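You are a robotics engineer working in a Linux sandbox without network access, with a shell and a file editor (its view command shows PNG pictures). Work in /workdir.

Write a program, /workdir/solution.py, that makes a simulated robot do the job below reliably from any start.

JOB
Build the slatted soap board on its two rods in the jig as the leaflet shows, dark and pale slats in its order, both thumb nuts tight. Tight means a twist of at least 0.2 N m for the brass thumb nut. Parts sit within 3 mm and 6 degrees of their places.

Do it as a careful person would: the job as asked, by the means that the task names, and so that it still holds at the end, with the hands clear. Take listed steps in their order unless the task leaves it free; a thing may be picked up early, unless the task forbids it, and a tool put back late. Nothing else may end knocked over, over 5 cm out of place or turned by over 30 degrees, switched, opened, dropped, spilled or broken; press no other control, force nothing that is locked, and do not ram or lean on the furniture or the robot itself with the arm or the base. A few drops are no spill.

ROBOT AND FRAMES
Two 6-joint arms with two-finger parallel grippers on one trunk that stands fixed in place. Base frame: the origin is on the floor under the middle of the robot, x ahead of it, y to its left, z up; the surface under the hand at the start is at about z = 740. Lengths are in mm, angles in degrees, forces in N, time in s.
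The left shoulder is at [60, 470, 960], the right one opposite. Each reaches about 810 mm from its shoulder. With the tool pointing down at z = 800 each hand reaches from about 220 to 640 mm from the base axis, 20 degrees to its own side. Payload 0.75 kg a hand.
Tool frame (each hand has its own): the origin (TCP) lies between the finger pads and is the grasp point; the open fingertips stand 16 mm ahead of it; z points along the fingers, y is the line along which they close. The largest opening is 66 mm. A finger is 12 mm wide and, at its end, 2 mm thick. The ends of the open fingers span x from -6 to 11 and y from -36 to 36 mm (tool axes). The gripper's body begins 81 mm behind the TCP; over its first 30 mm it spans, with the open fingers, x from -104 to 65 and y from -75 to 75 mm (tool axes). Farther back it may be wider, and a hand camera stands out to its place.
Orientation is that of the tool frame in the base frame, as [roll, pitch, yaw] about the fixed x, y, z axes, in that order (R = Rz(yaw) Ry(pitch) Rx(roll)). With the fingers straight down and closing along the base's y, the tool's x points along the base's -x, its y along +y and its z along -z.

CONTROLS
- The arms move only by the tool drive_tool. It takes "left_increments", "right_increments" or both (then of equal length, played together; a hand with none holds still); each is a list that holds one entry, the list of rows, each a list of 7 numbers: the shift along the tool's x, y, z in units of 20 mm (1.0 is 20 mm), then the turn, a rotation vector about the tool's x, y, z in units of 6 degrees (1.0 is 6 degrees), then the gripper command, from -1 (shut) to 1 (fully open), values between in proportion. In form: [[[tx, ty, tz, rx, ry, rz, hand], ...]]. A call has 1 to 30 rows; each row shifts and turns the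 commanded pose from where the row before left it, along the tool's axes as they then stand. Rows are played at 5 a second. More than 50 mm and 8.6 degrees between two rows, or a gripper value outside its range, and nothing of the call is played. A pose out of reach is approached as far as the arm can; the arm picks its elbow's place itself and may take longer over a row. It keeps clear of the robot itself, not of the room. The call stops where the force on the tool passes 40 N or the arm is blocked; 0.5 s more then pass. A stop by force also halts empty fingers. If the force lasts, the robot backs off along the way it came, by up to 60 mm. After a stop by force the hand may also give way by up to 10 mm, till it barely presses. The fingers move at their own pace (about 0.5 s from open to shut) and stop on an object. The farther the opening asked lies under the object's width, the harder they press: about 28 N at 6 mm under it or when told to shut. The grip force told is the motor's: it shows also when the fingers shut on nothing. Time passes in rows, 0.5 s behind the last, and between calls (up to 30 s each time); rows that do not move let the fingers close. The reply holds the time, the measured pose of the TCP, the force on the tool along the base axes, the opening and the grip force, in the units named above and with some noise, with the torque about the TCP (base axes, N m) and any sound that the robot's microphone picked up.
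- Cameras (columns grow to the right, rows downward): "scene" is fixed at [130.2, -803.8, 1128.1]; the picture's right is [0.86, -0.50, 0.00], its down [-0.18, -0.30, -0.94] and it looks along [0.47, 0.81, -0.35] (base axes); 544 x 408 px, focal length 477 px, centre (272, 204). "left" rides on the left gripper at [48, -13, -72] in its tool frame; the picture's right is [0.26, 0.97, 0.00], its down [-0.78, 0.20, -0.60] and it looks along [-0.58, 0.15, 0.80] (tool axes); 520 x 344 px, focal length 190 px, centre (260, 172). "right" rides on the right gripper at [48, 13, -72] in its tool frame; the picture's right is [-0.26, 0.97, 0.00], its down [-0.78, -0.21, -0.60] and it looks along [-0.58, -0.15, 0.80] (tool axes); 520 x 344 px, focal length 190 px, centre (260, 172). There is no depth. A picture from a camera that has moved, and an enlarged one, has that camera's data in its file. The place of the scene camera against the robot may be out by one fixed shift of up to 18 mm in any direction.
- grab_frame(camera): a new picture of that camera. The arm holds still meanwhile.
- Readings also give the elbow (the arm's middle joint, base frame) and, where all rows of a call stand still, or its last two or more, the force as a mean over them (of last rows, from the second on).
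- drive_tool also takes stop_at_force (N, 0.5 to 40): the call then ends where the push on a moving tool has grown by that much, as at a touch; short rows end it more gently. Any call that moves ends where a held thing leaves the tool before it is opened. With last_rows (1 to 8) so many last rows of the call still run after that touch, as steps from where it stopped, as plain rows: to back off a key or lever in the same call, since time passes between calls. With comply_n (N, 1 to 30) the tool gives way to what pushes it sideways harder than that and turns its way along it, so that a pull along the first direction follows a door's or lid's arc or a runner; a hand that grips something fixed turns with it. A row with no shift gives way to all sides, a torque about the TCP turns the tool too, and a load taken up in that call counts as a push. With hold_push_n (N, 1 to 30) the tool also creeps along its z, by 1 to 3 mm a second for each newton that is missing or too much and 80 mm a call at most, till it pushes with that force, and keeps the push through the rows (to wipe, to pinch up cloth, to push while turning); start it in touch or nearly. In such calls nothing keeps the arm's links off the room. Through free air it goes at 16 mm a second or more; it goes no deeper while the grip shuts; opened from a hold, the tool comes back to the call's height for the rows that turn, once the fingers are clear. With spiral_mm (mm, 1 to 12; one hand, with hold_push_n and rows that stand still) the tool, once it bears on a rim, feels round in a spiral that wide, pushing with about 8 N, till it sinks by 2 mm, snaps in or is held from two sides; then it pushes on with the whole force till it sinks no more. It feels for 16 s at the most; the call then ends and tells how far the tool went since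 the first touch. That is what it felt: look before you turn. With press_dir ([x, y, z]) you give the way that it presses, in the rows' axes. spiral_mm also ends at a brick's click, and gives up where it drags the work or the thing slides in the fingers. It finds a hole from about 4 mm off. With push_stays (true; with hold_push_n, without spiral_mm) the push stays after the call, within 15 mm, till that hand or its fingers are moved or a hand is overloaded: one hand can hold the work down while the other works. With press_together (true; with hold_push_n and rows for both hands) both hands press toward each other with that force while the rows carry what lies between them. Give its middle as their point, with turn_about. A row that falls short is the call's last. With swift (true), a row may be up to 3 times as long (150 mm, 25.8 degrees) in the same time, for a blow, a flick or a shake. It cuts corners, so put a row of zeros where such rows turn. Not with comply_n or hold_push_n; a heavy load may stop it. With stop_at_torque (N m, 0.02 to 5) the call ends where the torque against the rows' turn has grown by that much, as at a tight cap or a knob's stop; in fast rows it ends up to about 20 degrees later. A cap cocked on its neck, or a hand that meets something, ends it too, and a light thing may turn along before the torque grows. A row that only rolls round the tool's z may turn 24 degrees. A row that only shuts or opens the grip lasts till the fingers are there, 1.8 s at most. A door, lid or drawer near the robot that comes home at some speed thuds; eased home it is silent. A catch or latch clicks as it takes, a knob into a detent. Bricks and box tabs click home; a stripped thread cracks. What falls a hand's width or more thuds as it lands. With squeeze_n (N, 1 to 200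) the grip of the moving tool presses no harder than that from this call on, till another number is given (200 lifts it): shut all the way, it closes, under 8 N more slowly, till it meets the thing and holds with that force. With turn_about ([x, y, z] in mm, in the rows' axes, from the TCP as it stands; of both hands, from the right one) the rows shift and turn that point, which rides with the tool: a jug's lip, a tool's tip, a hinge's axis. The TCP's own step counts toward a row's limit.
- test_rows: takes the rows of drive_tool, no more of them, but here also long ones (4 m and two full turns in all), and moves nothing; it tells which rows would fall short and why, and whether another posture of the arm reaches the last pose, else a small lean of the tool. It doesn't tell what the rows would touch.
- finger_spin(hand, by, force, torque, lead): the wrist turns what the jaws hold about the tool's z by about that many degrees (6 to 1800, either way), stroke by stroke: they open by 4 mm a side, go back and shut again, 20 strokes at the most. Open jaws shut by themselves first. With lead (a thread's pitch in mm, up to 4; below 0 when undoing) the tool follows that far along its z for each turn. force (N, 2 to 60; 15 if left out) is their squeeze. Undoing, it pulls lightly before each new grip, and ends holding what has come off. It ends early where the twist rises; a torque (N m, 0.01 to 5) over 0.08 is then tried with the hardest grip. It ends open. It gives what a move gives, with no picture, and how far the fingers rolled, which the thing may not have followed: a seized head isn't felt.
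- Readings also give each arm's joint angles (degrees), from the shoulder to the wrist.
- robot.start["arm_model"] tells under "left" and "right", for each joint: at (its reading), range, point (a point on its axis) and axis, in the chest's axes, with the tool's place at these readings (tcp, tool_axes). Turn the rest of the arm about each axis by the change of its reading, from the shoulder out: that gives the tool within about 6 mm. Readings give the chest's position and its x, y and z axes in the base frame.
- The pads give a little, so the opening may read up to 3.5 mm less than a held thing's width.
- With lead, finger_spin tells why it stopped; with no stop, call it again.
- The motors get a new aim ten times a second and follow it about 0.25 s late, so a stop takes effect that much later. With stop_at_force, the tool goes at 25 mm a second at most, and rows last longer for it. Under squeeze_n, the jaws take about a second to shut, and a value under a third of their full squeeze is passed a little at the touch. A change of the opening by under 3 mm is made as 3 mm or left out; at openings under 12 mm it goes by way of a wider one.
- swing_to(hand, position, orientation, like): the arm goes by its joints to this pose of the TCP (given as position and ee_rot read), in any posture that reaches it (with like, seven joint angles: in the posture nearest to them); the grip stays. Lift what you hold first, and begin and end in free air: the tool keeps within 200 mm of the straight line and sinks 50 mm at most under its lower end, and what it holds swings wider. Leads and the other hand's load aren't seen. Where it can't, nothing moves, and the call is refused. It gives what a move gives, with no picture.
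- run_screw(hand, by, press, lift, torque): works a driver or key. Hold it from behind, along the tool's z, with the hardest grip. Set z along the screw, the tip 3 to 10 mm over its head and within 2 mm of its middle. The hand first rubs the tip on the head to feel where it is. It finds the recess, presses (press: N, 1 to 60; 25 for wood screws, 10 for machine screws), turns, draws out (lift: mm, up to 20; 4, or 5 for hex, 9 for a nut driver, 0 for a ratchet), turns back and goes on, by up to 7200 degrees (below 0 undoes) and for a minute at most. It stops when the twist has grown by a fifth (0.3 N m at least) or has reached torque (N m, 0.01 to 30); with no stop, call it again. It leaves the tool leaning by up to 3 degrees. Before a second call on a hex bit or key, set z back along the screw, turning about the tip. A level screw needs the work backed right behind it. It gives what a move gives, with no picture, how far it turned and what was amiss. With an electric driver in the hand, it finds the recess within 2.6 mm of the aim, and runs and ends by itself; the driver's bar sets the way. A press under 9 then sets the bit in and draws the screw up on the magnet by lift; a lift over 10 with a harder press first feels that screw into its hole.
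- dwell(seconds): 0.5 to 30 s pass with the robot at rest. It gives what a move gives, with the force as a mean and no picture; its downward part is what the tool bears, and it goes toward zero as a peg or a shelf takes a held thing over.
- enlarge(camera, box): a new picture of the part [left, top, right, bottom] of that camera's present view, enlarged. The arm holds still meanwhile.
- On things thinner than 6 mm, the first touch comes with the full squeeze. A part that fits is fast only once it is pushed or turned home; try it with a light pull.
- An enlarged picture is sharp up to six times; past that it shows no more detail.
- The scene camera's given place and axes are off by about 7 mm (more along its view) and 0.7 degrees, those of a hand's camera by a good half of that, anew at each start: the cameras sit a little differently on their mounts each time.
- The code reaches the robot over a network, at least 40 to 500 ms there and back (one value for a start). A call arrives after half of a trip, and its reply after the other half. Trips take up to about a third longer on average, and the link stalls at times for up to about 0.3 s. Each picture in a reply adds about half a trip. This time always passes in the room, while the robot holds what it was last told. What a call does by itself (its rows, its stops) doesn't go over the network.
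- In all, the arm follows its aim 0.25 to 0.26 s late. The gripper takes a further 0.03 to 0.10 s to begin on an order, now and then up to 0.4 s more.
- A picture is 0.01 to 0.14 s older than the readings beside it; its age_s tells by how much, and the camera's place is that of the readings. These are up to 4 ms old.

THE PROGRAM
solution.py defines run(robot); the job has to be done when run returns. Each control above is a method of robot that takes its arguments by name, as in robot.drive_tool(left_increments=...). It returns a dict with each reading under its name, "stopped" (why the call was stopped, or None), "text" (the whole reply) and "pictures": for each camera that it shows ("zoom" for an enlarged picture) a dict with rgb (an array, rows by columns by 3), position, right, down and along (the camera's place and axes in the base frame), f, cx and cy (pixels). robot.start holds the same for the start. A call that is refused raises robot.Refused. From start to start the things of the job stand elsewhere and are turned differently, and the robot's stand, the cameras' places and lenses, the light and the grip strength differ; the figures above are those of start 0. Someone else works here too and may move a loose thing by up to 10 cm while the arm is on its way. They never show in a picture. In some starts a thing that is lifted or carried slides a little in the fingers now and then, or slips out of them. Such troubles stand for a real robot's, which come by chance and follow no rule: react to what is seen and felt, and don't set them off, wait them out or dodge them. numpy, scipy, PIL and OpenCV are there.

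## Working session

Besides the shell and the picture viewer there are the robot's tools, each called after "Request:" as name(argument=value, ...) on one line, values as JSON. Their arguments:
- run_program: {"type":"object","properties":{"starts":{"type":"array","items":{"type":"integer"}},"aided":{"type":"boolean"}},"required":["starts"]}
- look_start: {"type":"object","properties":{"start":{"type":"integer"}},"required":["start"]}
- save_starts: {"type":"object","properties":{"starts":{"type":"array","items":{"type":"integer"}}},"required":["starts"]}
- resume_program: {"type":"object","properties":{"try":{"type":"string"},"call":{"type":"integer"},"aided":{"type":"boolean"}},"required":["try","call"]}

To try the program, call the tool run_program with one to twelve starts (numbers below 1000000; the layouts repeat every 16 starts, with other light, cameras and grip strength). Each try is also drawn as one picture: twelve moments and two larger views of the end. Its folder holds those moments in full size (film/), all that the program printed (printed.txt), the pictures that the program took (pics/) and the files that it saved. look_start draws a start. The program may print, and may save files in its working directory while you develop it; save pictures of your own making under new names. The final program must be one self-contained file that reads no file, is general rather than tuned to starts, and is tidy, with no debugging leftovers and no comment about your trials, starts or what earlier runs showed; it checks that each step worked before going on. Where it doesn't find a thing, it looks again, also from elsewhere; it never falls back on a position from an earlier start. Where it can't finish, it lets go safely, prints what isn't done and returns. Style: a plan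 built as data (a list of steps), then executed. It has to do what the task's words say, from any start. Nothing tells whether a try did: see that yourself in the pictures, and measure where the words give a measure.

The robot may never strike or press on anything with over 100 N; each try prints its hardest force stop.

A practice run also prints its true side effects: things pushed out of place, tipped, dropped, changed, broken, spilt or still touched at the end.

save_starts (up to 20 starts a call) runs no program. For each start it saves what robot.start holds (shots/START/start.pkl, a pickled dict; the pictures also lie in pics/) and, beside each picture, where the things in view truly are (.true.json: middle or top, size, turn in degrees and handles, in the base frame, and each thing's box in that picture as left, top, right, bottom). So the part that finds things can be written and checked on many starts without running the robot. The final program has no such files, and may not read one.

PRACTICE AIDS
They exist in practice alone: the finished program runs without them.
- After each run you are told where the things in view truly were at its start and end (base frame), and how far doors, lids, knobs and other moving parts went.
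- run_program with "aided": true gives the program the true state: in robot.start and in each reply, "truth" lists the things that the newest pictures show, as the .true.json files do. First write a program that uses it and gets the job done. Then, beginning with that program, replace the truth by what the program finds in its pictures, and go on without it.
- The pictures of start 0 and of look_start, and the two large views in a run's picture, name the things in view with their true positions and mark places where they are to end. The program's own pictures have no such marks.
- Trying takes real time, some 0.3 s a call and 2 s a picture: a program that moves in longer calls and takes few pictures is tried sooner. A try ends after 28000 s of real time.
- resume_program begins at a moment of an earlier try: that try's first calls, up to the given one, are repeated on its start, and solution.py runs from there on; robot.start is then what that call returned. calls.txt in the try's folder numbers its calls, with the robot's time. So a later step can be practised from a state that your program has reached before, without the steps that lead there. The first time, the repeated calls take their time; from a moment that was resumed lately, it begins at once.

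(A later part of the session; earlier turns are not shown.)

```bash
cd /workdir; cat runs/021_start4/log.txt | cut -c1-220 | head -150
```

```text
13 #4   swing left [-51.  24.  80. -97.  10. -69.] [ -51.   23.   82. -101.  -10.  -67.]
27 #14   swing right [ 19. -20. 138.  75.  10. 103.] [ 20. -20. 139.  73. -10. 107.]
37 #21 survey [5, 1, 2, 10] [('sld', -30, 401, 757), ('slp', -30, 347, 758), ('slp', -30, 293, 757), ('sld', -30, 239, 757), ('sld', -32, 170, 757), ('ha', -120, 0, 748), ('nu', 139, -227, 750), ('nu', -167, -32, 755), (
37 #21 side right
37 #21 take nut right [-167.  -32.  755.] tilt 38 cost 0.3
43 #24   close fit nut 0.94 [-166.8  -34.2  754.5] lean 1
46 #25   settle 1 [ 0.8  0.5 -0.1]
47 #26   held 25.0 [ 0.4 -2.4 -0.2]
50 #29   pin right [ 0.5 -0.8]
50 #29   grip nut 0.92 [-0.8  0.2 -0.3] [ 0.4 -1.2 -0. ] holes [[-28.2, 4.9, 6.3]]
56 #32   settle 3 [ 0.6 -0.6  0.4]
58 #34   grip nut 1.00 [-0.1 -0.1  0.3] [-0.   0.5  0. ] holes [[1.6, -0.3, -1.7]]
61 #35   twist 44 False None F [-9.6, -10.0, -1.3] T [0.03, -0.11, 0.22] open 25.0 off [ 2.2 -0.   0.4]
64 #39   rests nut True 0.88 [[-0.4, -1.0, -0.8]]
64 #39   strokes right 80 tilt 34
69 #42   rests nut True 0.89 [[-0.5, -0.1, 0.8]]
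78 #47 run 45 0.15 80 False T 0.32 (nan, None, None) open 24.8 off [ 1.1 -1.2  0.3]
88 #50 run 124 0.15 80 False T 0.32 (nan, None, None) open 24.8 off [ 0.9 -0.   0.4]
97 #53 run 204 0.15 79 False T 0.35 (nan, None, None) open 24.7 off [ 1.4 -0.4 -0.3]
106 #56 run 283 0.15 80 False T 0.28 (nan, None, None) open 25.0 off [ 1.5 -0.9  0.2]
116 #59 run 363 0.15 79 False T 0.31 (nan, None, None) open 24.7 off [ 0.8 -0.1  0. ]
125 #62 run 442 0.15 80 False T 0.28 (nan, None, None) open 24.7 off [ 1.  -1.3  0.6]
135 #65 run 522 0.15 80 False T 0.35 (nan, None, None) open 25.0 off [ 0.1 -0.   0.6]
144 #68 run 602 0.15 80 False T 0.25 (nan, None, None) open 24.7 off [ 1.3 -0.8 -0.4]
153 #71 run 682 0.15 80 False T 0.29 (nan, None, None) open 24.8 off [ 1.6 -0.8 -0.3]
162 #74 run 761 0.15 79 False T 0.36 (nan, None, None) open 24.8 off [ 0.5 -0.1 -0.6]
171 #77 run 841 0.15 79 False T 0.34 (nan, None, None) open 24.7 off [1.2 0.1 0. ]
180 #80 run 920 0.15 79 False T 0.31 (nan, None, None) open 24.8 off [ 0.5  0.4 -0.3]
188 #83 run 999 0.15 80 False T 0.28 (nan, None, None) open 24.8 off [ 0.9 -0.6  0.3]
197 #86 run 1079 0.15 79 False T 0.34 (nan, None, None) open 24.7 off [ 0.9 -1.3 -0.3]
204 #89 run 1158 0.15 80 False T 0.30 (nan, None, None) open 25.0 off [ 0.4  0.2 -0.2]
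213 #92 run 1238 0.15 79 False T 0.28 (nan, None, None) open 24.7 off [ 1.1 -0.8 -0.3]
222 #95 run 1317 0.15 80 False T 0.31 (nan, None, None) open 24.8 off [ 0.8 -0.3  0. ]
232 #98 run 1397 0.15 79 False T 0.35 (nan, None, None) open 25.0 off [0.8 0.3 0.2]
241 #101 run 1476 0.15 80 False T 0.29 (nan, None, None) open 24.7 off [ 0.4  0.5 -0.1]
250 #104 run 1556 0.15 80 False T 0.32 (nan, None, None) open 24.8 off [ 1.8 -2.1 -0.4]
264 #121 step 1636 T [21, 22, 22, 34, 34, 31, 30, 31] yaw [nan, nan, nan, nan, nan, nan, nan, nan] open 24.8 off [ 0.7 -0.5  0.4]
279 #138 step 1716 T [19, 31, 23, 28, 29, 30, 31, 26] yaw [nan, nan, nan, nan, nan, nan, nan, nan] open 24.7 off [ 2.2 -1.4  0.4]
294 #155 step 1796 T [18, 19, 36, 50, 46, 49, 62, 57] yaw [nan, nan, nan, nan, nan, nan, nan, nan] open 24.8 off [1.3 1.  0.6]
308 #172 step 1876 T [44, 47, 41, 43, 57, 39, 53, 61] yaw [nan, nan, nan, nan, nan, nan, nan, nan] open 24.8 off [0.1 2.3 0.8]
322 #189 step 1956 T [33, 44, 46, 45, 57, 43, 49, 59] yaw [nan, nan, nan, nan, nan, nan, nan, nan] open 24.8 off [0.8 1.5 0.8]
328 #192 run 2036 0.15 15 True T -0.24 (nan, None, None) open 24.7 off [-3.4 -8.4 -0.3]
333 #196 run 2050 0.15 15 True T -0.27 (nan, None, None) open 24.7 off [-2.8 -8.2 -0.3]
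338 #200 run 2066 0.15 15 True T -0.20 (nan, None, None) open 24.7 off [-3.3 -8.  -0.6]
344 #204 run 2081 0.15 14 True T -0.31 (nan, None, None) open 24.7 off [-3.4 -8.2 -0.6]
349 #208 run 2095 0.15 15 True T -0.31 (nan, None, None) open 24.7 off [-3.6 -8.2 -0.9]
357 #212 run 2111 0.15 80 False T 0.21 (nan, None, None) open 22.3 off [ 6.6 -9.9  2.5]
363 #215 run 2191 0.15 15 True T -0.25 (nan, None, None) open 24.8 off [-3.9 -7.3 -0.4]
368 #219 run 2206 0.15 15 True T -0.24 (nan, None, None) open 24.7 off [-3.4 -7.8 -0.4]
376 #223 run 2221 0.15 78 False T 0.56 (nan, None, None) open 24.8 off [-0.1  2.   1. ]
382 #226 run 2299 0.15 15 True T -0.29 (nan, None, None) open 24.7 off [-3.  -8.   0.6]
387 #230 run 2314 0.15 15 True T -0.25 (nan, None, None) open 24.7 off [-2.1 -8.2 -0.5]
392 #234 run 2329 0.15 16 True T -0.27 (nan, None, None) open 24.7 off [-3.8 -8.   0.3]
398 #238 run 2344 0.15 15 True T -0.32 (nan, None, None) open 24.7 off [-3.6 -7.9  0.5]
403 #242 run 2359 0.15 15 True T -0.32 (nan, None, None) open 24.7 off [-3.5 -8.   0.2]
408 #246 run 2375 0.15 15 True T -0.24 (nan, None, None) open 24.7 off [-1.9 -8.2  0.6]
413 #250 run 2389 0.15 14 True T -0.23 (nan, None, None) open 24.7 off [-3.7 -8.2 -0.6]
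418 #254 run 2403 0.15 14 True T -0.26 (nan, None, None) open 24.7 off [-2.9 -8.5  0.5]
423 #258 run 2417 0.15 14 True T -0.26 (nan, None, None) open 24.7 off [-3.  -7.9  0.3]
428 #262 run 2431 0.15 14 True T -0.26 (nan, None, None) open 24.7 off [-4.2 -8.3 -0.1]
433 #266 run 2446 0.15 15 True T -0.20 (nan, None, None) open 24.7 off [-3.9 -7.9 -1.2]
438 #270 run 2460 0.15 15 True T -0.28 (nan, None, None) open 24.7 off [-3.1 -8.2 -0.1]
443 #274 run 2475 0.15 15 True T -0.27 (nan, None, None) open 24.8 off [-4.4 -7.9 -0.2]
448 #278 run 2491 0.15 15 True T -0.24 (nan, None, None) open 24.7 off [-2.7 -8.   1. ]
454 #282 run 2506 0.15 15 True T -0.26 (nan, None, None) open 24.7 off [-4.1 -8.1  0.3]
459 #286 run 2520 0.15 15 True T -0.24 (nan, None, None) open 24.7 off [-3.1 -8.2  0.3]
463 #290 run 2535 0.15 14 True T -0.25 (nan, None, None) open 24.7 off [-2.8 -8.5 -0.3]
468 #294 run 2549 0.15 14 True T -0.27 (nan, None, None) open 24.7 off [-2.8 -8.4  0.4]
473 #298 run 2563 0.15 15 True T -0.24 (nan, None, None) open 24.8 off [-3.2 -7.9  0.6]
481 #302 run 2578 0.15 76 True T -0.38 (nan, None, None) open 24.7 off [ 1.1  0.5 -0. ]
488 #306 run 2653 0.15 15 True T -0.24 (nan, None, None) open 24.7 off [-3.3 -8.2  0.1]
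493 #310 run 2668 0.15 14 True T -0.29 (nan, None, None) open 24.7 off [-3.9 -8.2 -0.5]
500 #314 run 2682 0.15 43 True T -0.35 (nan, None, None) open 24.7 off [ 0.5 -6.6  0. ]
505 #318 run 2726 0.15 15 True T -0.24 (nan, None, None) open 24.7 off [-3.  -7.9  0.3]
511 #322 run 2741 0.15 15 True T -0.23 (nan, None, None) open 24.8 off [-2.  -8.1  0.7]
516 #326 run 2756 0.15 15 True T -0.27 (nan, None, None) open 24.7 off [-4.  -8.  -0.1]
521 #330 run 2771 0.15 16 True T -0.26 (nan, None, None) open 24.8 off [-3.4 -7.9 -0.2]
526 #334 run 2787 0.15 14 True T -0.25 (nan, None, None) open 24.7 off [-3.  -8.3 -0.3]
531 #338 run 2800 0.15 15 True T -0.33 (nan, None, None) open 24.7 off [-3.9 -8.  -0.4]
536 #342 run 2816 0.15 16 True T -0.26 (nan, None, None) open 24.8 off [-3.4 -7.9 -0.1]
542 #346 run 2831 0.15 15 True T -0.22 (nan, None, None) open 24.7 off [-2.7 -8.2 -0.3]
547 #350 run 2847 0.15 18 True T -0.28 (nan, None, None) open 24.8 off [-2.8 -7.8 -0.5]
555 #354 run 2864 0.15 78 False T 0.64 (nan, None, None) open 24.8 off [-0.2  1.   0.2]
555 #354 never seated 2942.795834625804
558 #356 variant 38 0 0 True
573 #369   base T [15, 18, 29, 25, 31, 24, 27, 25] yaw [] open 38.9 off [ 1.  -0.4  0.7]
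583 #378   shut T [50, 46, 45, 53, 62, 51, 45, 47] yaw [] open 24.7 off [ 0.8  0.5 -0.6]
583 #379   yaw (nan, None, None)
587 #381   regrip nan
588 #383   fast 0.15 4 True T -0.19 (nan, None, None) open 24.7 off [-4.  -7.5 -1.1]
591 #386   regrip nan
594 #388   fast 0.2 31 True T -0.52 (nan, None, None) open 24.7 off [-1.8 -3.6 -1. ]
598 #391   regrip nan
602 #393   fast 0.25 34 True T -0.37 (nan, None, None) open 24.7 off [ 1.4 -5.2 -0.8]
606 #396 variant 38 4 0 True
619 #409   base T [11, 12, 28, 18, 28, 24, 28, 20] yaw [] open 38.5 off [-0.1  0.1 -0.2]
629 #418   shut T [41, 35, 27, 42, 31, 22, 33, 19] yaw [] open 21.2 off [ 5.6 -9.4  1.7]
629 #419   yaw (nan, None, None)
633 #421 variant 62 0 0 True
647 #434   base T [26, 28, 27, 23, 29, 38, 35, 30] yaw [] open 39.2 off [0.6 1.  0.8]
658 #443   shut T [29, 55, 52, 46, 49, 59, 53, 49] yaw [] open 25.0 off [ 0.6 -0.2  0.7]
658 #444   yaw (nan, None, None)
662 #446   regrip nan
663 #448   fast 0.15 15 True T -0.34 (nan, None, None) open 24.8 off [-1.2 -8.   1.4]
667 #451   regrip nan
671 #453   fast 0.2 59 False T 0.58 (nan, None, None) open 24.8 off [ 0.6 -0.2  0.6]
674 #455   regrip nan
678 #457   fast 0.25 60 False T 0.35 (nan, None, None) open 23.9 off [ 4.1 -5.7  0.4]
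681 #459 variant 62 5 1 True
695 #472   base T [21, 28, 26, 24, 27, 23, 30, 27] yaw [] open 39.1 off [0.8 1.4 2.3]
706 #481   shut T [34, 38, 27, 42, 33, 36, 33, 41] yaw [] open 21.6 off [ 4.2 -6.9  2.2]
706 #482   yaw (nan, None, None)
709 #484 variant 18 0 0 True
724 #497   base T [15, 14, 18, 13, 21, 23, 24, 20] yaw [] open 38.5 off [0.5 0.1 1.8]
734 #506   shut T [27, 46, 43, 39, 33, 58, 49, 42] yaw [] open 25.0 off [0.2 2.6 0.6]
734 #507   yaw (nan, None, None)
738 #509   regrip nan
740 #511   fast 0.15 12 True T -0.31 (nan, None, None) open 24.7 off [-1.9 -3.9  1.1]
743 #514   regrip nan
745 #516   fast 0.2 14 True T -0.35 (nan, None, None) open 24.7 off [-4.4 -2.4  0.5]
748 #519   regrip nan
750 #521   fast 0.25 21 True T -0.37 (nan, None, None) open 24.8 off [-2.8 -2.5  0.7]
```

```bash
cd /workdir; cat runs/021_start2/log.txt | cut -c1-200 | awk 'NR<22 || NR>30' | head -130; echo; cat runs/021_start10/log.txt | cut -c1-260; echo; cat runs/021_start6/log.txt | cut -c1-260;  cat runs/021_start6/printed.txt | tail -20
```

```text
13 #4   swing left [ -46.    9.  100. -102.   10.  -64.] [ -46.    8.  101. -104.  -10.  -65.]
26 #12   swing right [ 16. -12. 128.  80.  10. 108.] [ 16. -12. 128.  83. -10. 106.]
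38 #21 survey [5, 1, 2, 10] [('sld', -30, 401, 757), ('slp', -30, 347, 757), ('slp', -30, 293, 758), ('sld', -30, 239, 757), ('sld', -30, 185, 757), ('ha', -120, 0, 748), ('nu', -168, 92, 754), ('nu',
38 #21 side right
38 #21 take nut right [ -68. -250.  754.] tilt 38 cost 0.3
45 #24   close fit nut 0.89 [ -67.7 -250.2  754.3] lean 1
51 #27   settle 3 [1.8 1.2 0.6]
52 #28   held 24.6 [ 0.  -0.5  0.1]
56 #31   pin right [ 0.3 -0.1]
56 #31   grip nut 0.99 [ 0.6  0.1 -0.1] [-0.7 -0.7 -0. ] holes [[-27.3, -1.4, 8.1]]
58 #32   settle 1 [-0.6 -0.2 -0.9]
60 #34   grip nut 1.00 [-0.1 -0.1  0.4] [-0.   0.3  0. ] holes [[-0.2, -0.2, -1.6]]
63 #35   twist 45 False None F [-9.3, -12.8, -0.2] T [0.23, -0.11, 0.26] open 24.6 off [0.4 0.3 0.2]
66 #39   rests nut True 0.86 [[-0.4, -0.8, -0.7]]
66 #39   strokes right 70 tilt 38
71 #42   rests nut True 0.91 [[-0.5, -0.4, 0.9]]
81 #47 run 45 0.15 70 False T 0.40 (nan, None, None) open 24.9 off [ 0.8  0.2 -0.1]
89 #50 run 115 0.15 70 False T 0.43 (nan, None, None) open 24.9 off [ 0.8 -0.2 -0.4]
97 #53 run 185 0.15 70 False T 0.36 (nan, None, None) open 24.6 off [ 1.1 -0.4 -0.2]
107 #56 run 255 0.15 70 False T 0.38 (nan, None, None) open 24.9 off [ 0.6 -0.1 -0.5]
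116 #59 run 325 0.15 70 False T 0.39 (nan, None, None) open 24.9 off [ 0.8 -0.  -0.2]
206 #89 run 1027 0.15 70 False T 0.43 (nan, None, None) open 24.9 off [ 0.7 -0.1 -1. ]
216 #92 run 1097 0.15 70 False T 0.39 (nan, None, None) open 24.6 off [ 0.5 -0.2 -0.4]
225 #95 run 1167 0.15 70 False T 0.38 (nan, None, None) open 24.9 off [ 0.4  0.1 -0.7]
234 #98 run 1237 0.15 70 False T 0.39 (nan, None, None) open 24.9 off [ 0.9 -0.2 -0.2]
243 #101 run 1307 0.15 70 False T 0.39 (nan, None, None) open 24.6 off [ 1.  -0.3 -0.4]
251 #104 run 1377 0.15 70 False T 0.41 (nan, None, None) open 24.9 off [ 0.6  0.  -1. ]
261 #107 run 1447 0.15 70 False T 0.43 (nan, None, None) open 24.9 off [ 0.5 -0.3 -0.8]
270 #110 run 1517 0.15 70 False T 0.37 (nan, None, None) open 24.6 off [ 0.6  0.  -0.7]
285 #127 step 1587 T [18, 24, 34, 33, 36, 41, 37, 40] yaw [nan, nan, nan, nan, nan, nan, nan, nan] open 24.9 off [ 0.2 -0.5 -1.4]
301 #144 step 1657 T [18, 22, 23, 36, 39, 37, 40, 41] yaw [nan, nan, nan, nan, nan, nan, nan, nan] open 24.9 off [ 0.6  0.1 -0.7]
317 #161 step 1727 T [18, 22, 25, 33, 42, 40, 40, 41] yaw [nan, nan, nan, nan, nan, nan, nan, nan] open 24.6 off [ 0.4  0.2 -1. ]
333 #178 step 1797 T [24, 23, 26, 40, 58, 38, 59, 50] yaw [nan, nan, nan, nan, nan, nan, nan, nan] open 25.2 off [ 0.2  0.  -0.6]
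348 #195 step 1867 T [30, 26, 50, 42, 49, 56, 57, 48] yaw [nan, nan, nan, nan, nan, nan, nan, nan] open 25.2 off [ 0.8 -0.7 -0.4]
364 #212 step 1937 T [30, 27, 49, 52, 47, 48, 48, 50] yaw [nan, nan, nan, nan, nan, nan, nan, nan] open 25.2 off [ 1.8 -0.9  0. ]
371 #215 run 2007 0.15 27 True T -0.38 (nan, None, None) open 24.6 off [-0.2 -6.9 -1.2]
379 #219 run 2034 0.15 70 False T 0.56 (nan, None, None) open 25.2 off [ 1.7 -1.6  0. ]
388 #222 run 2103 0.15 69 False T 0.58 (nan, None, None) open 25.2 off [ 1.2 -0.9 -0.1]
393 #225 run 2173 0.15 5 True T -0.19 (nan, None, None) open 25.2 off [  0.1 -10.6  -0.3]
401 #229 run 2177 0.15 57 True T -0.48 (nan, None, None) open 24.6 off [ 2.5 -3.1 -0.5]
410 #233 run 2235 0.15 58 True T -0.37 (nan, None, None) open 24.9 off [ 1.9 -2.9 -0.8]
420 #237 run 2292 0.15 60 True T -0.53 (nan, None, None) open 24.6 off [ 1.6 -2.5 -0.5]
426 #241 run 2352 0.15 4 True T -0.20 (nan, None, None) open 24.9 off [  1.1 -10.2  -0.5]
433 #245 run 2356 0.15 69 False T 0.53 (nan, None, None) open 25.2 off [ 1.6 -1.7 -0.5]
442 #248 run 2426 0.15 68 True T -0.43 (nan, None, None) open 24.9 off [ 2.2 -1.7 -0.3]
450 #252 run 2494 0.15 31 True T -0.37 (nan, None, None) open 24.9 off [ 1.  -6.5 -0.8]
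456 #256 run 2525 0.15 5 True T -0.20 (nan, None, None) open 24.9 off [  0.7 -10.3  -0.3]
460 #260 run 2530 0.15 2 True T -0.15 (nan, None, None) open 24.9 off [ -0.2 -10.7  -0.5]
465 #264 run 2532 0.15 5 True T -0.16 (nan, None, None) open 24.9 off [  1.2 -10.5  -0.4]
473 #268 run 2537 0.15 69 False T 0.55 (nan, None, None) open 25.2 off [ 2.1 -1.9 -0.1]
478 #271 run 2606 0.15 2 True T -0.12 (nan, None, None) open 24.9 off [ -0.4 -11.1  -0.5]
483 #275 run 2608 0.15 2 True T -0.15 (nan, None, None) open 24.9 off [ -0.4 -10.7  -0.6]
490 #279 run 2610 0.15 69 False T 0.56 (nan, None, None) open 24.9 off [ 2.4 -2.2 -0.7]
495 #282 run 2679 0.15 2 True T -0.17 (nan, None, None) open 24.9 off [ -0.1 -11.2  -0.8]
500 #286 run 2681 0.15 4 True T -0.11 (nan, None, None) open 24.9 off [ -0.2 -10.5  -1.4]
505 #290 run 2685 0.15 3 True T -0.17 (nan, None, None) open 24.9 off [  0.5 -10.6  -0.2]
509 #294 run 2687 0.15 1 True T -0.14 (nan, None, None) open 24.9 off [  0.1 -10.9  -0.3]
514 #298 run 2689 0.15 3 True T -0.17 (nan, None, None) open 24.9 off [  0.1 -10.7  -0.8]
519 #302 run 2692 0.15 4 True T -0.15 (nan, None, None) open 24.9 off [  0.6 -10.4  -1. ]
526 #306 run 2695 0.15 69 False T 0.60 (nan, None, None) open 24.9 off [ 1.7 -2.1 -0.6]
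531 #309 run 2765 0.15 3 True T -0.11 (nan, None, None) open 24.9 off [ -0.3 -10.4  -0.4]
536 #313 run 2768 0.15 1 True T -0.21 (nan, None, None) open 24.6 off [ -0.8 -11.1  -1.1]
541 #317 run 2769 0.15 4 True T -0.12 (nan, None, None) open 24.9 off [  0.6 -10.6  -1.5]
548 #321 run 2773 0.15 70 False T 0.54 (nan, None, None) open 25.2 off [ 1.7 -1.  -0.4]
553 #324 run 2842 0.15 5 True T -0.16 (nan, None, None) open 24.9 off [  1.  -10.6  -0.5]
558 #328 run 2847 0.15 5 True T -0.18 (nan, None, None) open 24.9 off [  0.6 -10.3  -1.1]
562 #332 run 2852 0.15 2 True T -0.10 (nan, None, None) open 24.9 off [ -0.  -10.9  -0.5]
570 #336 run 2854 0.15 69 False T 0.63 (nan, None, None) open 24.9 off [ 0.9 -0.4 -0.2]
570 #336 never seated 2923.323061770634
574 #338 variant 38 0 0 True
589 #351   base T [14, 19, 19, 20, 36, 25, 35, 34] yaw [] open 38.9 off [ 0.1  0.2 -0.7]
600 #360   shut T [30, 34, 45, 52, 49, 44, 53, 56] yaw [] open 24.9 off [ 1.9 -1.9  0.1]
600 #361   yaw (nan, None, None)
604 #363   regrip nan
608 #365   fast 0.15 59 False T 0.61 (nan, None, None) open 24.9 off [ 1.3 -1.4 -0.1]
612 #367   regrip nan
617 #369   fast 0.2 59 False T 0.60 (nan, None, None) open 24.9 off [ 2.2 -2.  -0.3]
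621 #371   regrip nan
625 #373   fast 0.25 59 False T 0.63 (nan, None, None) open 24.9 off [ 1.3 -0.9 -0.7]
629 #375 variant 38 4 0 True
644 #388   base T [13, 25, 13, 20, 32, 26, 30, 26] yaw [] open 38.9 off [ 0.5 -0.1  0.3]
655 #397   shut T [32, 25, 36, 49, 40, 40, 42, 23] yaw [] open 22.0 off [ 4.7 -6.3  0.1]
655 #398   yaw (nan, None, None)
658 #400 variant 62 0 0 True
674 #413   base T [33, 37, 42, 39, 42, 40, 42, 40] yaw [] open 38.9 off [ 0.   0.4 -0.3]
685 #422   shut T [54, 45, 54, 59, 59, 52, 57, 63] yaw [] open 24.9 off [-0.4  1.  -0.4]
685 #423   yaw (nan, None, None)
689 #425   regrip nan
694 #427   fast 0.15 60 False T 0.70 (nan, None, None) open 24.9 off [ 0.5 -0.3 -0.5]
698 #429   regrip nan
702 #431   fast 0.2 60 False T 0.72 (nan, None, None) open 24.9 off [-0.1  0.9 -0.5]
706 #433   regrip nan
710 #435   fast 0.25 60 False T 0.66 (nan, None, None) open 24.9 off [ 1.4 -1.  -0.3]
714 #437 variant 62 5 1 True
729 #450   base T [29, 35, 33, 29, 38, 32, 41, 46] yaw [] open 38.9 off [-0.4  1.9  1.1]
740 #459   shut T [46, 39, 46, 38, 40, 49, 36, 44] yaw [] open 21.5 off [ 4.9 -6.6  1.6]
740 #460   yaw (nan, None, None)
743 #462 variant 18 0 0 True
760 #475   base T [16, 19, 19, 25, 23, 23, 23, 24] yaw [] open 39.4 off [-0.5  0.9  0.6]
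771 #484   shut T [42, 40, 34, 32, 53, 46, 43, 38] yaw [] open 24.9 off [-0.5  1.5  0.5]
771 #485   yaw (nan, None, None)
774 #487   regrip nan
776 #489   fast 0.15 6 True T -0.18 (nan, None, None) open 24.9 off [-0.8 -5.6  0.2]
780 #492   regrip nan
784 #494   fast 0.2 59 False T 0.38 (nan, None, None) open 24.9 off [-0.5  1.5  0.7]
788 #496   regrip nan
792 #498   fast 0.25 59 False T 0.35 (nan, None, None) open 24.9 off [-0.8  1.5  1.3]

12 #4   swing left [ -41.    3.  106. -107.   10.  -59.] [ -41.    3.  107. -107.  -10.  -61.]
24 #12   swing right [ 20.  -8. 124.  88.  10. 101.] [ 20.  -8. 124.  89. -10. 101.]
35 #21 survey [5, 1, 2, 10] [('sld', -30, 401, 757), ('slp', -30, 347, 757), ('slp', -30, 293, 757), ('sld', -30, 239, 757), ('sld', -30, 185, 758), ('ha', -120, 1, 748), ('nu', 136, -334, 753), ('nu', -198, -65, 751), ('sp', -174, -182, 754), ('sp', -149, -23
35 #21 side left
35 #21 take nut left [-198.  -65.  751.] tilt 38 cost 0.6
44 #23   swing left [ -35.    5.  112. -100.  -10.  -65.] [-35.   7. 111. -96.  10. -67.]
50 #27   close fit nut 0.94 [-200.8  -66.8  747.6] lean 0
50 #27 the nut lies otherwise
55 #28   swing left [-43.  14. 105. -98.  10. -66.] [ -42.   12.  106. -101.  -10.  -65.]
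74 #43 survey [5, 1, 2, 10] [('sld', -30, 402, 757), ('slp', -30, 347, 757), ('slp', -30, 293, 757), ('sld', -30, 239, 757), ('sld', -30, 185, 757), ('ha', -120, 0, 748), ('nu', -198, -65, 751), ('nu', 134, -334, 753), ('sp', -174, -182, 753), ('sp', -149, -23
74 #43 take nut right [ 134. -334.  753.] tilt -78 cost 5.0
81 #44   swing right [ 38.  37.  49.  84. -10.  45.] [37. 37. 48. 79. 10. 47.]
88 #48   close fit nut 0.91 [ 139.  -334.7  751.1] lean 36
88 #48 the nut lies otherwise
110 #62 survey [5, 1, 2, 10] [('sld', -30, 401, 757), ('slp', -30, 347, 757), ('slp', -30, 293, 757), ('sld', -30, 239, 758), ('sld', -30, 185, 757), ('ha', -120, 0, 748), ('nu', 137, -334, 751), ('nu', -198, -66, 751), ('sp', -149, -232, 753), ('sp', -174, -1
110 #62 take nut left [-198.  -66.  751.] tilt 38 cost 0.6
119 #64   swing left [-42.   9. 109. -91. -10. -74.] [-42.  10. 108. -89.  10. -75.]
125 #68   close fit nut 0.93 [-200.8  -67.2  747.5] lean 0
125 #68 the nut lies otherwise
130 #69   swing left [-45.  18.  99. -96.  10. -67.] [-44.  17. 100. -98. -10. -67.]
149 #84 survey [5, 1, 2, 10] [('sld', -30, 401, 758), ('slp', -30, 347, 757), ('slp', -30, 293, 757), ('sld', -30, 239, 757), ('sld', -30, 185, 757), ('ha', -120, 1, 748), ('nu', 136, -334, 753), ('nu', -198, -65, 751), ('sp', -38, 26, 753), ('sp', -174, -182,
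149 #84 !! Traceback (most recent call last):
  File "solution.py", line 2329, in run
    try: job(R)
         ~~~^^^
  File "solution.py", line 2383, in job
    nut=cell.stack[-1]; move=plan_strokes(cell,nut,seat.frame); arm=move.arm
        ~~~~~~~~~~^^^^
IndexError: list index out of range


13 #4   swing left [ -40.   18.   86. -106.   10.  -53.] [ -40.   18.   87. -108.  -10.  -53.]
27 #14   swing right [ 25.  -0. 118.  72.  10. 118.] [ 26.  -1. 118.  75. -10. 116.]
37 #21 survey [5, 1, 2, 10] [('sld', -30, 401, 757), ('slp', -30, 293, 757), ('slp', -30, 347, 758), ('sld', -30, 239, 757), ('sld', -30, 185, 757), ('ha', -120, 0, 749), ('nu', -182, -269, 754), ('nu', -188, -166, 747), ('sp', 128, -219, 753), ('sp', -74, -19
37 #21 side left
37 #21 take nut right [-188. -166.  747.] tilt -54 cost 12.4
48 #22   swing right [ 31.  34.  71. 112. -10. -21.] [ 30.  33.  71. 111.  10. -24.]
55 #26   close fit nut 0.93 [-188.3 -165.7  754.8] lean 0
59 #28   settle 1 [ 0.5  0.1 -0.8]
60 #29   held 25.1 [-0.8  0.3  7.5]
60 #29 !! y", line 2381, in job
    try: fit(cell,seat); break
         ~~~^^^^^^^^^^^
  File "solution.py", line 2120, in fit
    start_nut(cell, fetch(cell, seat))
    ~~~~~~~~~^^^^^^^^^^^^^^^^^^^^^^^^^
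  File "solution.py", line 2016, in start_nut
    watchers = line_up(cell, move)
  File "solution.py", line 1853, in line_up
    cell.travel(arm, arm.joints(stage @ inverse(arm.grip), move.arrival), lead=lead)
    ~~~~~~~~~~~^^^^^^^^^^^^^^^^^^^^^^^^^^^^^^^^^^^^^^^^^^^^^^^^^^^^^^^^^^^^^^^^^^^^^
  File "solution.py", line 1434, in travel
    paths = [np.vstack([up, arch(up[-1], down[-1], lift), down[::-1]])
                            ~~~~^^^^^^^^^^^^^^^^^^^^^^^^
  File "solution.py", line 1227, in arch
    share = np.linspace(0, 1, int(np.abs(goal - start).max() / 2.5) + 8)[:, None]
                              ~~~^^^^^^^^^^^^^^^^^^^^^^^^^^^^^^^^^^
ValueError: cannot convert float NaN to integer

60 y", line 2381, in job
    try: fit(cell,seat); break
         ~~~^^^^^^^^^^^
  File "solution.py", line 2120, in fit
    start_nut(cell, fetch(cell, seat))
    ~~~~~~~~~^^^^^^^^^^^^^^^^^^^^^^^^^
  File "solution.py", line 2016, in start_nut
    watchers = line_up(cell, move)
  File "solution.py", line 1853, in line_up
    cell.travel(arm, arm.joints(stage @ inverse(arm.grip), move.arrival), lead=lead)
    ~~~~~~~~~~~^^^^^^^^^^^^^^^^^^^^^^^^^^^^^^^^^^^^^^^^^^^^^^^^^^^^^^^^^^^^^^^^^^^^^
  File "solution.py", line 1434, in travel
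    paths = [np.vstack([up, arch(up[-1], down[-1], lift), down[::-1]])
                            ~~~~^^^^^^^^^^^^^^^^^^^^^^^^
  File "solution.py", line 1227, in arch
    share = np.linspace(0, 1, int(np.abs(goal - start).max() / 2.5) + 8)[:, None]
                              ~~~^^^^^^^^^^^^^^^^^^^^^^^^^^^^^^^^^^
ValueError: cannot convert float NaN to integer
```

```bash
cd /workdir; cat src/10_base.py src/50_arm.py
```

```text
"""Builds the slatted soap board on the two rods of its jig.

Lengths are in mm and angles in degrees.  Poses are 4 x 4 matrices in the jig's frame: its origin
lies on the floor under the middle of the jig, x points away from the robot and y along the jig.
The arms are calibrated while they work, from the edges of the mat and the jig in every picture.
"""
from contextlib import suppress
from copy import copy
from dataclasses import dataclass
from itertools import chain, groupby, product, repeat

import cv2
import numpy as np
from scipy.spatial.transform import Rotation

# ---------------------------------------------------------------------------------------------
# Sizes of the workplace and the parts

TABLE_Z, MAT_Z, TABLE_FRONT = 740.0, 748.0, -230.0
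MAT_LOW, MAT_HIGH = np.array([-190.0, -360.0]), np.array([130.0, 420.0])
RAIL = (28.0, 110.0)                    # half width and half length over both rails
STOP = (20.0, 130.3, 142.3)             # end stops: half width, inner and outer face
JIG_TOP = MAT_Z + 14.0
ROD_Y = {"right": -95.0, "left": 95.0}
ROD_RADIUS, ROD_TOP = 3.0, 915.0
SLAT = np.array([130.0, 12.0, 9.0])     # half sizes
HOLE_AT, HOLE_RADIUS = 95.0, 3.85
ROUND = {"spacer": (10.0, 5.0), "nut": (13.0, 7.0)}      # radius and half height
NUT_FACE, NUT_COLLAR = 12.55, 4.0       # radius of a nut's flat top, height of its collar
PITCH = 1.0
HANDLE_HALF_WIDTH, HANDLE_THICK = 9.0, 3.0
HANDLE_LINE = np.array([[-107, 3], [-57, 3], [-38, 31], [38, 31], [57, 3], [107, 3.0]])
HALF_WIDTH = {"spacer": 10.0, "nut": 13.0, "slat": 12.0, "handle": 9.0}
UNDERSIDE = {"spacer": -5.0, "nut": -7.0, "slat": -9.0, "handle": 0.0}
HEIGHT = {"spacer": 10.0, "nut": 14.0, "slat": 18.0, "handle": 3.0}      # at the holes
LEAFLET_FRONT = 158.0                   # it leans back from no nearer than this
STAND_FRONT, STAND_TOP = 180.0, 835.0   # the robot's own stand, base frame
X, Y, Z = np.eye(3)
OTHER = {"left": "right", "right": "left"}


class Trouble(Exception):
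    """A step went wrong and may be tried again."""


# ---------------------------------------------------------------------------------------------
# Geometry


def turn(vector):
    """Rotation matrix of a rotation vector."""
    return cv2.Rodrigues(np.radians(np.asarray(vector, float)))[0]


def turn_of(matrix):
    """Rotation vector of a rotation matrix."""
    return Rotation.from_matrix(matrix).as_rotvec(degrees=True)


def spin(axis, angle):
    """Rotation matrices about the axis 0, 1 or 2, for one angle or an array of them."""
    angle = np.radians(angle)
    i, j = (axis + 1) % 3, (axis + 2) % 3
    out = np.zeros(np.shape(angle) + (3, 3))
    out[..., axis, axis] = 1
    out[..., i, i] = out[..., j, j] = np.cos(angle)
    out[..., j, i], out[..., i, j] = np.sin(angle), -np.sin(angle)
    return out


def pose(position=(0, 0, 0), rotation=np.eye(3)):
    position = np.asarray(position, float)
    out = np.zeros(np.broadcast_shapes(position.shape[:-1], rotation.shape[:-2]) + (4, 4))
    out[..., :3, :3], out[..., :3, 3], out[..., 3, 3] = rotation, position, 1
    return out


def inverse(frame):
    return np.linalg.inv(frame)


def carry(frame, points):
    """Points given in a frame (or in each of many frames), in the frame's parent."""
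    points = np.asarray(points, float)
    if points.ndim == 1:
        return frame[..., :3, :3] @ points + frame[..., :3, 3]
    return points @ np.swapaxes(frame[..., :3, :3], -1, -2) + frame[..., None, :3, 3]


def shifted(frame, offset):
    out = frame.copy()
    out[..., :3, 3] += offset
    return out


def nudged(frame, step):
    """The frame shifted by step[:3] and turned about its own origin by step[3:]."""
    return pose(frame[:3, 3] + step[:3], turn(step[3:]) @ frame[:3, :3])


def unit(vector):
    return vector / np.maximum(np.linalg.norm(vector, axis=-1, keepdims=True), 1e-9)


def angle_between(a, b):
    return np.degrees(np.arccos(np.clip(np.sum(unit(a) * unit(b), axis=-1), -1, 1)))


def combinations(*values):
    """All combinations of the values, one array for each list of them."""
    return np.array(list(product(*values)), float).T


def leaning(heading, tilt):
    """Tool axes: fingers down, tilted towards the heading; a positive tilt has the camera on top."""
    return spin(2, heading) @ spin(1, 180.0 - np.asarray(tilt, float)) @ spin(2, 180.0)


# ---------------------------------------------------------------------------------------------
# Kinematics, in the base frame

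UPPER_ARM, ELBOW_OFFSET, FOREARM, WRIST = 305.85, 11.227, 300.0, 200.0
SHOULDER = {"left": np.array([60.0, 470.0, 960.3]), "right": np.array([60.0, -470.0, 960.3])}
JOINT_SIGN = {"left": np.array([-1, 1, 1, -1, 1, -1]), "right": np.ones(6)}
JOINT_LOW = np.array([-120.0, -60.0, 20.0, -168.0, -98.0, -168.0])
JOINT_HIGH = np.array([120.0, 66.0, 165.0, 168.0, 98.0, 168.0])


def linkage(hand, q):
    """A point on each joint's axis, the axes and the tool's pose, for one posture or many."""
    q = np.asarray(q, float)
    base = spin(2, q[..., 0])
    upper = base @ spin(1, q[..., 1] + ELBOW_OFFSET)
    fore = base @ spin(1, q[..., 1] + q[..., 2])
    rolled = fore @ spin(2, q[..., 3])
    tool = rolled @ spin(1, q[..., 4]) @ spin(2, q[..., 5])
    elbow = SHOULDER[hand] + UPPER_ARM * upper[..., 2]
    wrist = elbow + FOREARM * fore[..., 2]
    shoulder = np.broadcast_to(SHOULDER[hand], elbow.shape)
    points = np.stack([shoulder, shoulder, elbow, wrist, wrist, wrist], -2)
    axes = np.stack([base[..., 2], base[..., 1], base[..., 1], fore[..., 2], rolled[..., 1],
                     tool[..., 2]], -2)
    return points, axes, pose(wrist + WRIST * tool[..., 2], tool)


def forward(hand, q):
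    return linkage(hand, q)[2]


def backward(hand, tool, near, alike=False):
    """Joint angles for tool poses; NaN where a pose is out of reach.

    The wrist is bent the way that is nearer to the given posture or, with alike, as in it.
    """
    wrist = tool[..., :3, 3] - WRIST * tool[..., :3, 2] - SHOULDER[hand]
    cosine = (np.sum(wrist ** 2, -1) - UPPER_ARM ** 2 - FOREARM ** 2) / (2 * UPPER_ARM * FOREARM)
    bend = np.arccos(np.where(np.abs(cosine) < 1, cosine, np.nan))
    lift = (np.arctan2(np.hypot(wrist[..., 0], wrist[..., 1]), wrist[..., 2])
            - np.arctan2(FOREARM * np.sin(bend), UPPER_ARM + FOREARM * np.cos(bend)))
    heading = np.degrees(np.arctan2(wrist[..., 1], wrist[..., 0]))
    lift, bend = np.degrees(lift) - ELBOW_OFFSET, np.degrees(bend) + ELBOW_OFFSET
    rest = np.swapaxes(spin(2, heading) @ spin(1, lift + bend), -1, -2) @ tool[..., :3, :3]
    one, other = (np.stack([
        heading, lift, bend, np.degrees(np.arctan2(way * rest[..., 1, 2], way * rest[..., 0, 2])),
        way * np.degrees(np.arccos(np.clip(rest[..., 2, 2], -1, 1))),
        np.degrees(np.arctan2(way * rest[..., 2, 1], -way * rest[..., 2, 0]))], -1) for way in (1, -1))
    far = [np.abs(q - near)[..., 3:].max(-1) + 12 * np.maximum(np.abs(q[..., [3, 5]]).max(-1) - 155, 0)
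           for q in (one, other)]
    return np.where(near[..., 4:5] > 0 if alike else (far[0] <= far[1])[..., None], one, other)


def joint_rooms(q):
    """Degrees left to each joint's limit, and to a wrist that is too straight to steer."""
    room = np.minimum(q - JOINT_LOW, JOINT_HIGH - q)
    room[..., 4] = np.minimum(room[..., 4], np.abs(q[..., 4]) - 12)
    return np.nan_to_num(room, nan=-99.0)


def jacobian(hand, q, point):
    """Shift of a point on the hand and turn of the hand for one degree of each joint."""
    points, axes, _ = linkage(hand, q)
    return np.vstack([np.radians(np.cross(axes, point - points)).T, axes.T])


def gravity_torque(hand, q):
    """Rough torque of the arm's own weight on each joint, N m."""
    points, axes, tool = linkage(hand, q)
    shoulder, elbow, wrist = (points[..., i, :] for i in (1, 2, 3))
    links = ((0.80, 0.32 * shoulder + 0.68 * elbow, 2), (0.75, 0.4 * elbow + 0.6 * wrist, 3),
             (0.75, carry(tool, [-10, 0, -100]), 6))
    torque = 0.0
    for mass, centre, joints in links:
        moment = np.cross(centre[..., None, :] - points, -9.81e-3 * mass * Z)
        torque = torque + np.sum(moment * axes, -1) * (np.arange(6) < joints)
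    return torque


def read_tool(hand, reply):
    rotation = Rotation.from_euler("xyz", reply[hand + "_ee_rot"], degrees=True).as_matrix()
    return pose(reply[hand + "_position"], rotation)


def refine_joints(hand, q, tool, angle_noise, joint_noise):
    """Joint angles that agree with the rounded reading q and with a read pose of the tool."""
    for _ in range(2):
        model = forward(hand, q)
        weight = np.r_[[1 / 0.07] * 3, [1 / angle_noise] * 3]
        error = np.r_[tool[:3, 3] - model[:3, 3], turn_of(tool[:3, :3] @ model[:3, :3].T)]
        matrix = np.vstack([jacobian(hand, q, model[:3, 3]) * weight[:, None],
                            np.eye(6) / joint_noise])
        q = q + np.linalg.lstsq(matrix, np.r_[error * weight, np.zeros(6)], rcond=None)[0]
    return q


def read_joints(hand, reply):
    q = np.array(reply[hand + "_joint angles"], float)[[0, 1, 3, 4, 5, 6]] * JOINT_SIGN[hand]
    return refine_joints(hand, q, read_tool(hand, reply), 0.04, 0.1)


# ---------------------------------------------------------------------------------------------
# Moving an arm

OPEN = 66.0
PINCH = np.array([3.7, 0.0, 16.0])      # between the middles of the fingertips, tool frame
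BENT = 10.0                             # rows cannot steer a wrist that is straighter than this


class Arm:
    """One arm.  Its joints stick within a band about their command, which every move allows for."""

    SAG = np.array([0.0, 0.135, 0.18, 0.6, 0.0, 0.0])       # degrees for each N m
    FRICTION = np.array([0.15, 0.3, 0.28, 0.17, 0.1, 0.12]) # half of the band
    LOADED = np.array([0.0, 0.07, 0.0, 0.0, 0.0, 0.0])      # and its growth for each N m
    SCATTER = np.array([0.05, 0.1, 0.12, 0.25, 0.2, 0.25])  # of where a joint comes to rest

    def __init__(self, cell, hand):
        self.cell, self.hand, self.calibration = cell, hand, cell.calibration
        self.q, self.opening, self.asked_opening = np.zeros(6), OPEN, OPEN
        self.command, self.aimed = None, None   # the commanded joints, where known, and tool pose
        self.load, self.grip = None, None       # the held part and its pose in the tool's frame
        self.band = np.column_stack([np.zeros(6), self.FRICTION])
        self.band_cover = np.tile(np.diag([0.2, 0.15]) ** 2, (6, 1, 1))

    def read(self, reply):
        self.q, self.opening = read_joints(self.hand, reply), reply[self.hand + "_opening"]
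        self.carry_load()

    def carry_load(self):
        if self.load:
            self.load.frame = self.tool() @ self.grip

    def tool(self, q=None):
        return self.calibration.tool(self.hand, self.q if q is None else q)

    def joints(self, tool, like=None):
        """Postures for tool poses, with the wrist bent like in a given one, else the handier way."""
        return self.calibration.joints(self.hand, tool, self.q if like is None else like, like is not None)

    def aim(self, q, way=0.0):
        """The command that brings the joints to q when they move in the given senses."""
        torque = gravity_torque(self.hand, q)
        return (q - self.SAG * torque - self.band[:, 0]
                + (self.band[:, 1] + self.LOADED * np.abs(torque)) * way)

    def learn_band(self, goal, way):
        """Corrects the band of each joint that has just moved by how far it missed its goal."""
        self.band_cover += np.diag([0.04, 0.025]) ** 2
        for j in np.flatnonzero(way):
            slope, cover = np.array([1.0, -way[j]]), self.band_cover[j]
            gain = cover @ slope / (slope @ cover @ slope + self.SCATTER[j] ** 2)
            self.band[j] += gain * np.clip(self.q[j] - goal[j], -1.0, 1.0)
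            self.band_cover[j] = cover - np.outer(gain, slope @ cover)

    def swing(self, q):
        """Takes the joints straight to a near posture, if need be through a straight wrist."""
        command, self.command = self.aim(q), None
        tool = forward(self.hand, command)
        angles = Rotation.from_matrix(tool[:3, :3]).as_euler("xyz", degrees=True)
        reply = self.cell.call("swing_to", hand=self.hand, position=tool[:3, 3].tolist(),
                               orientation=angles.tolist(),
                               like=np.insert(command * JOINT_SIGN[self.hand], 2, 0.0).tolist())
        if reply["stopped"] or np.abs(self.q - q).max() > 15:
            raise Trouble(f"the {self.hand} arm did not take its posture")
        self.command, self.aimed = command, tool

    def row_to(self, tool):
        """The row of drive_tool that leads the command to a tool pose, as finely as the robot takes it."""
        step = inverse(self.aimed) @ tool
        shift, turning = step[:3, 3].round(1), turn_of(step[:3, :3]).round(2)
        shift *= np.abs(shift).max() > 0.15
        self.aimed = self.aimed @ pose(shift, turn(turning))
        return [*map(float, np.r_[shift / 20, turning / 6, np.clip(self.asked_opening / 33 - 1, -1, 1)])]

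    def rows(self, commands, openings):
        """The rows that play joint commands, one for each where it is short enough."""
        rows = []
        for command, self.asked_opening in zip(commands, openings):
            for parts in range(1, 200):
                tools = forward(self.hand, np.linspace(self.command, command, parts + 1))
                steps = inverse(tools[:-1]) @ tools[1:]
                if (np.linalg.norm(steps[:, :3, 3], axis=1).max() < 48
                        and np.linalg.norm(turn_of(steps[:, :3, :3]), axis=1).max() < 8.4):
                    break
            rows, self.command = rows + [self.row_to(tool) for tool in tools[1:]], command
        return rows

    def play(self, commands, openings, **options):
        return drive({self: self.rows(commands, openings)}, **options)

    def lengths(self, path):
        """The way along a path to each of its postures, with turns counted as mm too."""
        tools = forward(self.hand, path)
        turns = np.linalg.norm(turn_of(np.swapaxes(tools[:-1, :3, :3], 1, 2) @ tools[1:, :3, :3]), axis=1)
        steps = np.max([np.linalg.norm(np.diff(tools[:, :3, 3], axis=0), axis=1), 5.5 * turns,
                        3.0 * np.abs(np.diff(path, axis=0)).max(1)], axis=0)
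        return np.r_[0, np.cumsum(steps + 1e-6)]

    def paced(self, path, count):
        """So many postures on the way through a path, one a row, slower at both ends."""
        path = np.vstack([self.q, path])
        along = self.lengths(path)
        speed = np.minimum(np.minimum(np.arange(count), np.arange(count)[::-1]) + 1.0, 2.0)
        stations = np.cumsum(speed) / speed.sum() * along[-1]
        return np.column_stack([np.interp(stations, along, joint) for joint in path.T])

    def row_count(self, path, pace):
        """How many rows a path takes at up to pace mm a row."""
        length = self.lengths(np.vstack([self.q, path]))[-1]
        return int(np.ceil(length / pace + (0.9 if length > pace / 2 else 0)))

    def steer(self, postures):
        """Commands that lead through postures, and the senses in which the joints last move."""
        if self.command is None:
            self.swing(self.q)
        turning, way, commands = self.q, np.zeros(6), []
        for q in postures:
            way = np.where(np.abs(q - turning) > 0.04, np.sign(q - turning), way)
            turning = np.where((np.abs(q - turning) > 0.04) | (way * (q - turning) > 0), q, turning)
            commands.append(self.aim(q, way))
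        return commands, way

    def line(self, goal, start=None):
        """Postures on the straight way to a tool pose, from a posture or from the present one."""
        near = self.q if start is None else start
        start = self.tool(near)
        step = np.r_[goal[:3, 3] - start[:3, 3], turn_of(goal[:3, :3] @ start[:3, :3].T)]
        count = int(np.linalg.norm(step[:3]) / 6 + np.linalg.norm(step[3:]) / 3) + 1
        tools = np.array([nudged(start, step * (k + 1) / count) for k in range(count)])
        path = self.joints(tools, near)
        if joint_rooms(path).min() < -7 or np.abs(np.diff([near, *path], axis=0)).max() > 25:
            raise Trouble(f"the {self.hand} arm does not reach that far")
        return path

    def slide(self, offset):
        """Postures that shift the tool along an offset, as far as the arm can."""
        path = self.joints(pose(np.linspace(0, 1, 9)[1:, None] * offset) @ self.tool(), self.q)
        return np.vstack([self.q, path[np.cumprod(joint_rooms(path).min(1) > -7) > 0]])

    def climbs(self, q):
        """Ways to leave a posture: as it is and, where the arm can, straight up a bit or over the rods."""
        tool = self.tool(q)
        paths = [self.joints(pose(np.linspace(0, rise, 10)[:, None] * Z) @ tool, q)
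                 for rise in (60, ROD_TOP + 45 - tool[2, 3]) if rise >= 60]
        return [q[None]] + [path for path in paths if np.isfinite(effort(path))]

    def go(self, path, pace=20.0, **options):
        follow({self: path}, pace, **options)

    def put(self, frame, pace=20.0, **options):
        """Takes the load straight to a pose."""
        self.go(self.line(frame @ inverse(self.grip)), pace, **options)

    def settle(self, goal, point, tolerance, tries=3, **options):
        """Goes to a tool pose, and again until a point in the tool's frame is near enough."""
        for _ in range(tries):
            self.go(self.line(goal), **options)
            miss = carry(self.tool(), point) - carry(goal, point)
            if np.hypot(miss[0], miss[1]) < tolerance and abs(miss[2]) < 1.5 * tolerance + 0.5:
                break

    def set_jaws(self, opening):
        """Opens or shuts the fingers with the arm at rest."""
        self.play(self.steer([self.q])[0], [opening])


def drive(plans, **options):
    """Plays the rows of one arm or of both; returns why the robot stopped, if it did."""
    count, cell = max(map(len, plans.values())), next(iter(plans)).cell
    plans = {arm: rows + [[0.0] * 6 + rows[-1][6:]] * (count - len(rows)) for arm, rows in plans.items()}
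    for first in range(0, count, 30):
        reply = cell.call("drive_tool", **options, **{
            arm.hand + "_increments": [rows[first:first + 30]] for arm, rows in plans.items()})
        astray = "out of reach" in reply["text"] or first + 30 >= count and any(
            np.abs(arm.q - arm.command).max() > 15 for arm in plans)
        if reply["stopped"] or astray:
            for arm in plans:
                arm.command = None
            return reply["stopped"] or "it did not follow its rows"
    return None


def follow(paths, pace, opening=None, free=True):
    """Moves one arm or both, in step, through their postures and lets them come to rest.

    A new opening is taken halfway; free tells that nothing is in the way.
    """
    count, plans, ways = max(arm.row_count(path, pace) for arm, path in paths.items()), {}, {}
    for arm, path in paths.items():
        commands, ways[arm] = arm.steer(arm.paced(path, count))
        later = arm.asked_opening if opening is None else opening
        plans[arm] = arm.rows(commands + [commands[-1], commands[-1], arm.aim(path[-1])],
                              chain([arm.asked_opening] * (count // 2), repeat(later)))
    stopped = drive(plans)
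    if stopped:
        raise Trouble(f"an arm was stopped: {stopped}")
    if free:
        for arm, path in paths.items():
            arm.learn_band(path[-1], ways[arm])


# ---------------------------------------------------------------------------------------------
# Keeping clear


def beads(a, b, radius, step):
    """Spheres in a row, each as a centre and a radius."""
    count = int(np.linalg.norm(np.subtract(b, a)) / step) + 2
    return np.column_stack([np.linspace(a, b, count), np.full(count, radius)])


def hand_spheres(hand, opening):
    """Spheres that stand for the gripper, in the tool's frame, with a little air about its body."""
    camera = [57.0, 15.0 if hand == "right" else -15.0, -85.0]
    rows = [beads([x, -63, -89], [x, 63, -89], 17, 14) for x in (-9, 9)]
    rows += [beads([-22, 0, -98], [22, 0, -98], 15, 14), beads([-8, 0, -120], [-8, 0, -200], 34, 20),
             beads([25, 0, -92], camera, 7, 8), [[*camera, 14.0]]]
    rows += [beads([-70, y, -128], [-99, y, -112], 19, 14) for y in (-8, 8)]
    for side in (-1, 1):
        for k in range(len(FINGER) - 1):
            upper, lower = finger_corners(opening, side, [k, k + 1]).reshape(2, 4, 3)
            rows += [beads(a, b, 1.5 * k, 5 + 4 * k) for a, b in zip(upper, lower)]
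            rows += [beads(upper[2:].mean(0), lower[2:].mean(0), 1.5 * k, 5 + 4 * k)]
    return np.vstack(rows)


def part_spheres(part):
    """Spheres that stand for a held part, in its own frame."""
    if part.kind == "slat":
        return np.vstack([beads([-122, y, 0], [122, y, 0], 9, 9) for y in (-3.5, 3.5)])
    if part.kind == "handle":
        return np.vstack([beads([a[0], y, a[1] - 1], [b[0], y, b[1] - 1], 2, 6) for y in (-7, 7)
                          for a, b in zip(HANDLE_LINE, HANDLE_LINE[1:])])
    radius, half = ROUND[part.kind]
    return np.column_stack([edge_ring(0 * Z, radius - half, ANY, ANY, 8)[:, :3], np.full(8, half)])


def upright_box(low, high):
    return pose((np.array(low, float) + high) / 2), (np.array(high, float) - low) / 2


def distances(points, radii, boxes, far=30.0):
    """For each set of spheres, the least distance to any of the boxes, if it is not far."""
    least = np.full(len(points), far)
    if not len(points):
        return least
    low, high = (points - radii[:, None]).min(0) - far, (points + radii[:, None]).max(0) + far
    for frame, half in boxes:
        extent = np.abs(frame[:3, :3]) @ half
        near = np.all((frame[:3, 3] + extent > low) & (frame[:3, 3] - extent < high), 1)
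        if near.any():
            x, y, z = np.moveaxis(np.abs((points[:, near] - frame[:3, 3]) @ frame[:3, :3]) - half, -1, 0)
            gap = (np.sqrt(sum(np.maximum(beyond, 0) ** 2 for beyond in (x, y, z)))
                   + np.minimum(np.maximum(np.maximum(x, y), z), 0))
            least = np.minimum(least, (gap - radii[near]).min(1))
    return least


def effort(q):
    """How awkward rows of postures are: near a joint's limit, a straight wrist or a stretched elbow.

    It is infinite for a row that the arm cannot follow.
    """
    rooms, steps = joint_rooms(q), np.abs(np.diff(q, axis=-2, prepend=q[..., :1, :])).max(-1)
    tight = np.maximum(1 - rooms / [15, 10, 22, 25, 18, 20], 0) ** 2 @ [1, 1, 3, 1, 2, 1]
    return np.where((rooms.min((-1, -2)) > 0) & (steps.max(-1) < 60),
                    tight.max(-1) + steps.sum(-1) / 200, np.inf)


def arch(start, goal, lift):
    """Postures from one to another, with the shoulder raised by some degrees on the way."""
    share = np.linspace(0, 1, int(np.abs(goal - start).max() / 2.5) + 8)[:, None]
    if not lift:
        return start + (goal - start) * share
    path = start + (goal - start) * np.clip((share - 0.14) / 0.72, 0, 1)
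    top = max(min(start[1], goal[1]) - lift + 8, JOINT_LOW[1])
    raised = np.clip(path[:, 1] - lift, JOINT_LOW[1], top)
    path[:, 1] += np.clip(np.minimum(share, 1 - share)[:, 0] / 0.28, 0, 1) * (raised - path[:, 1])
    return path


def kept_bent(path):
    """The path with the wrist bent, save for one straight posture wherever it changes sides."""
    path = path.copy()
    path[:, 4] = np.copysign(np.maximum(np.abs(path[:, 4]), BENT), path[:, 4])
    flips = np.flatnonzero(np.diff(np.sign(path[:, 4])))
    return np.insert(path, flips + 1, path[flips] * [1, 1, 1, 1, 0, 1], 0)


def detours(start, goal, count=120):
    """Paths from one posture to another by way of two chance ones near them."""
    chance = np.random.default_rng(2)
    for _ in range(count):
        aside = chance.normal([0, -8, 0, 0, 0, 0], [7, 5, 8, 10, 10, 10], (2, 6))
        first, second = np.clip([start, goal] + aside, JOINT_LOW, JOINT_HIGH)
        yield np.vstack([arch(start, first, 0), arch(first, second, chance.choice([0, 12, 25])),
                         arch(second, goal, 0)])
```

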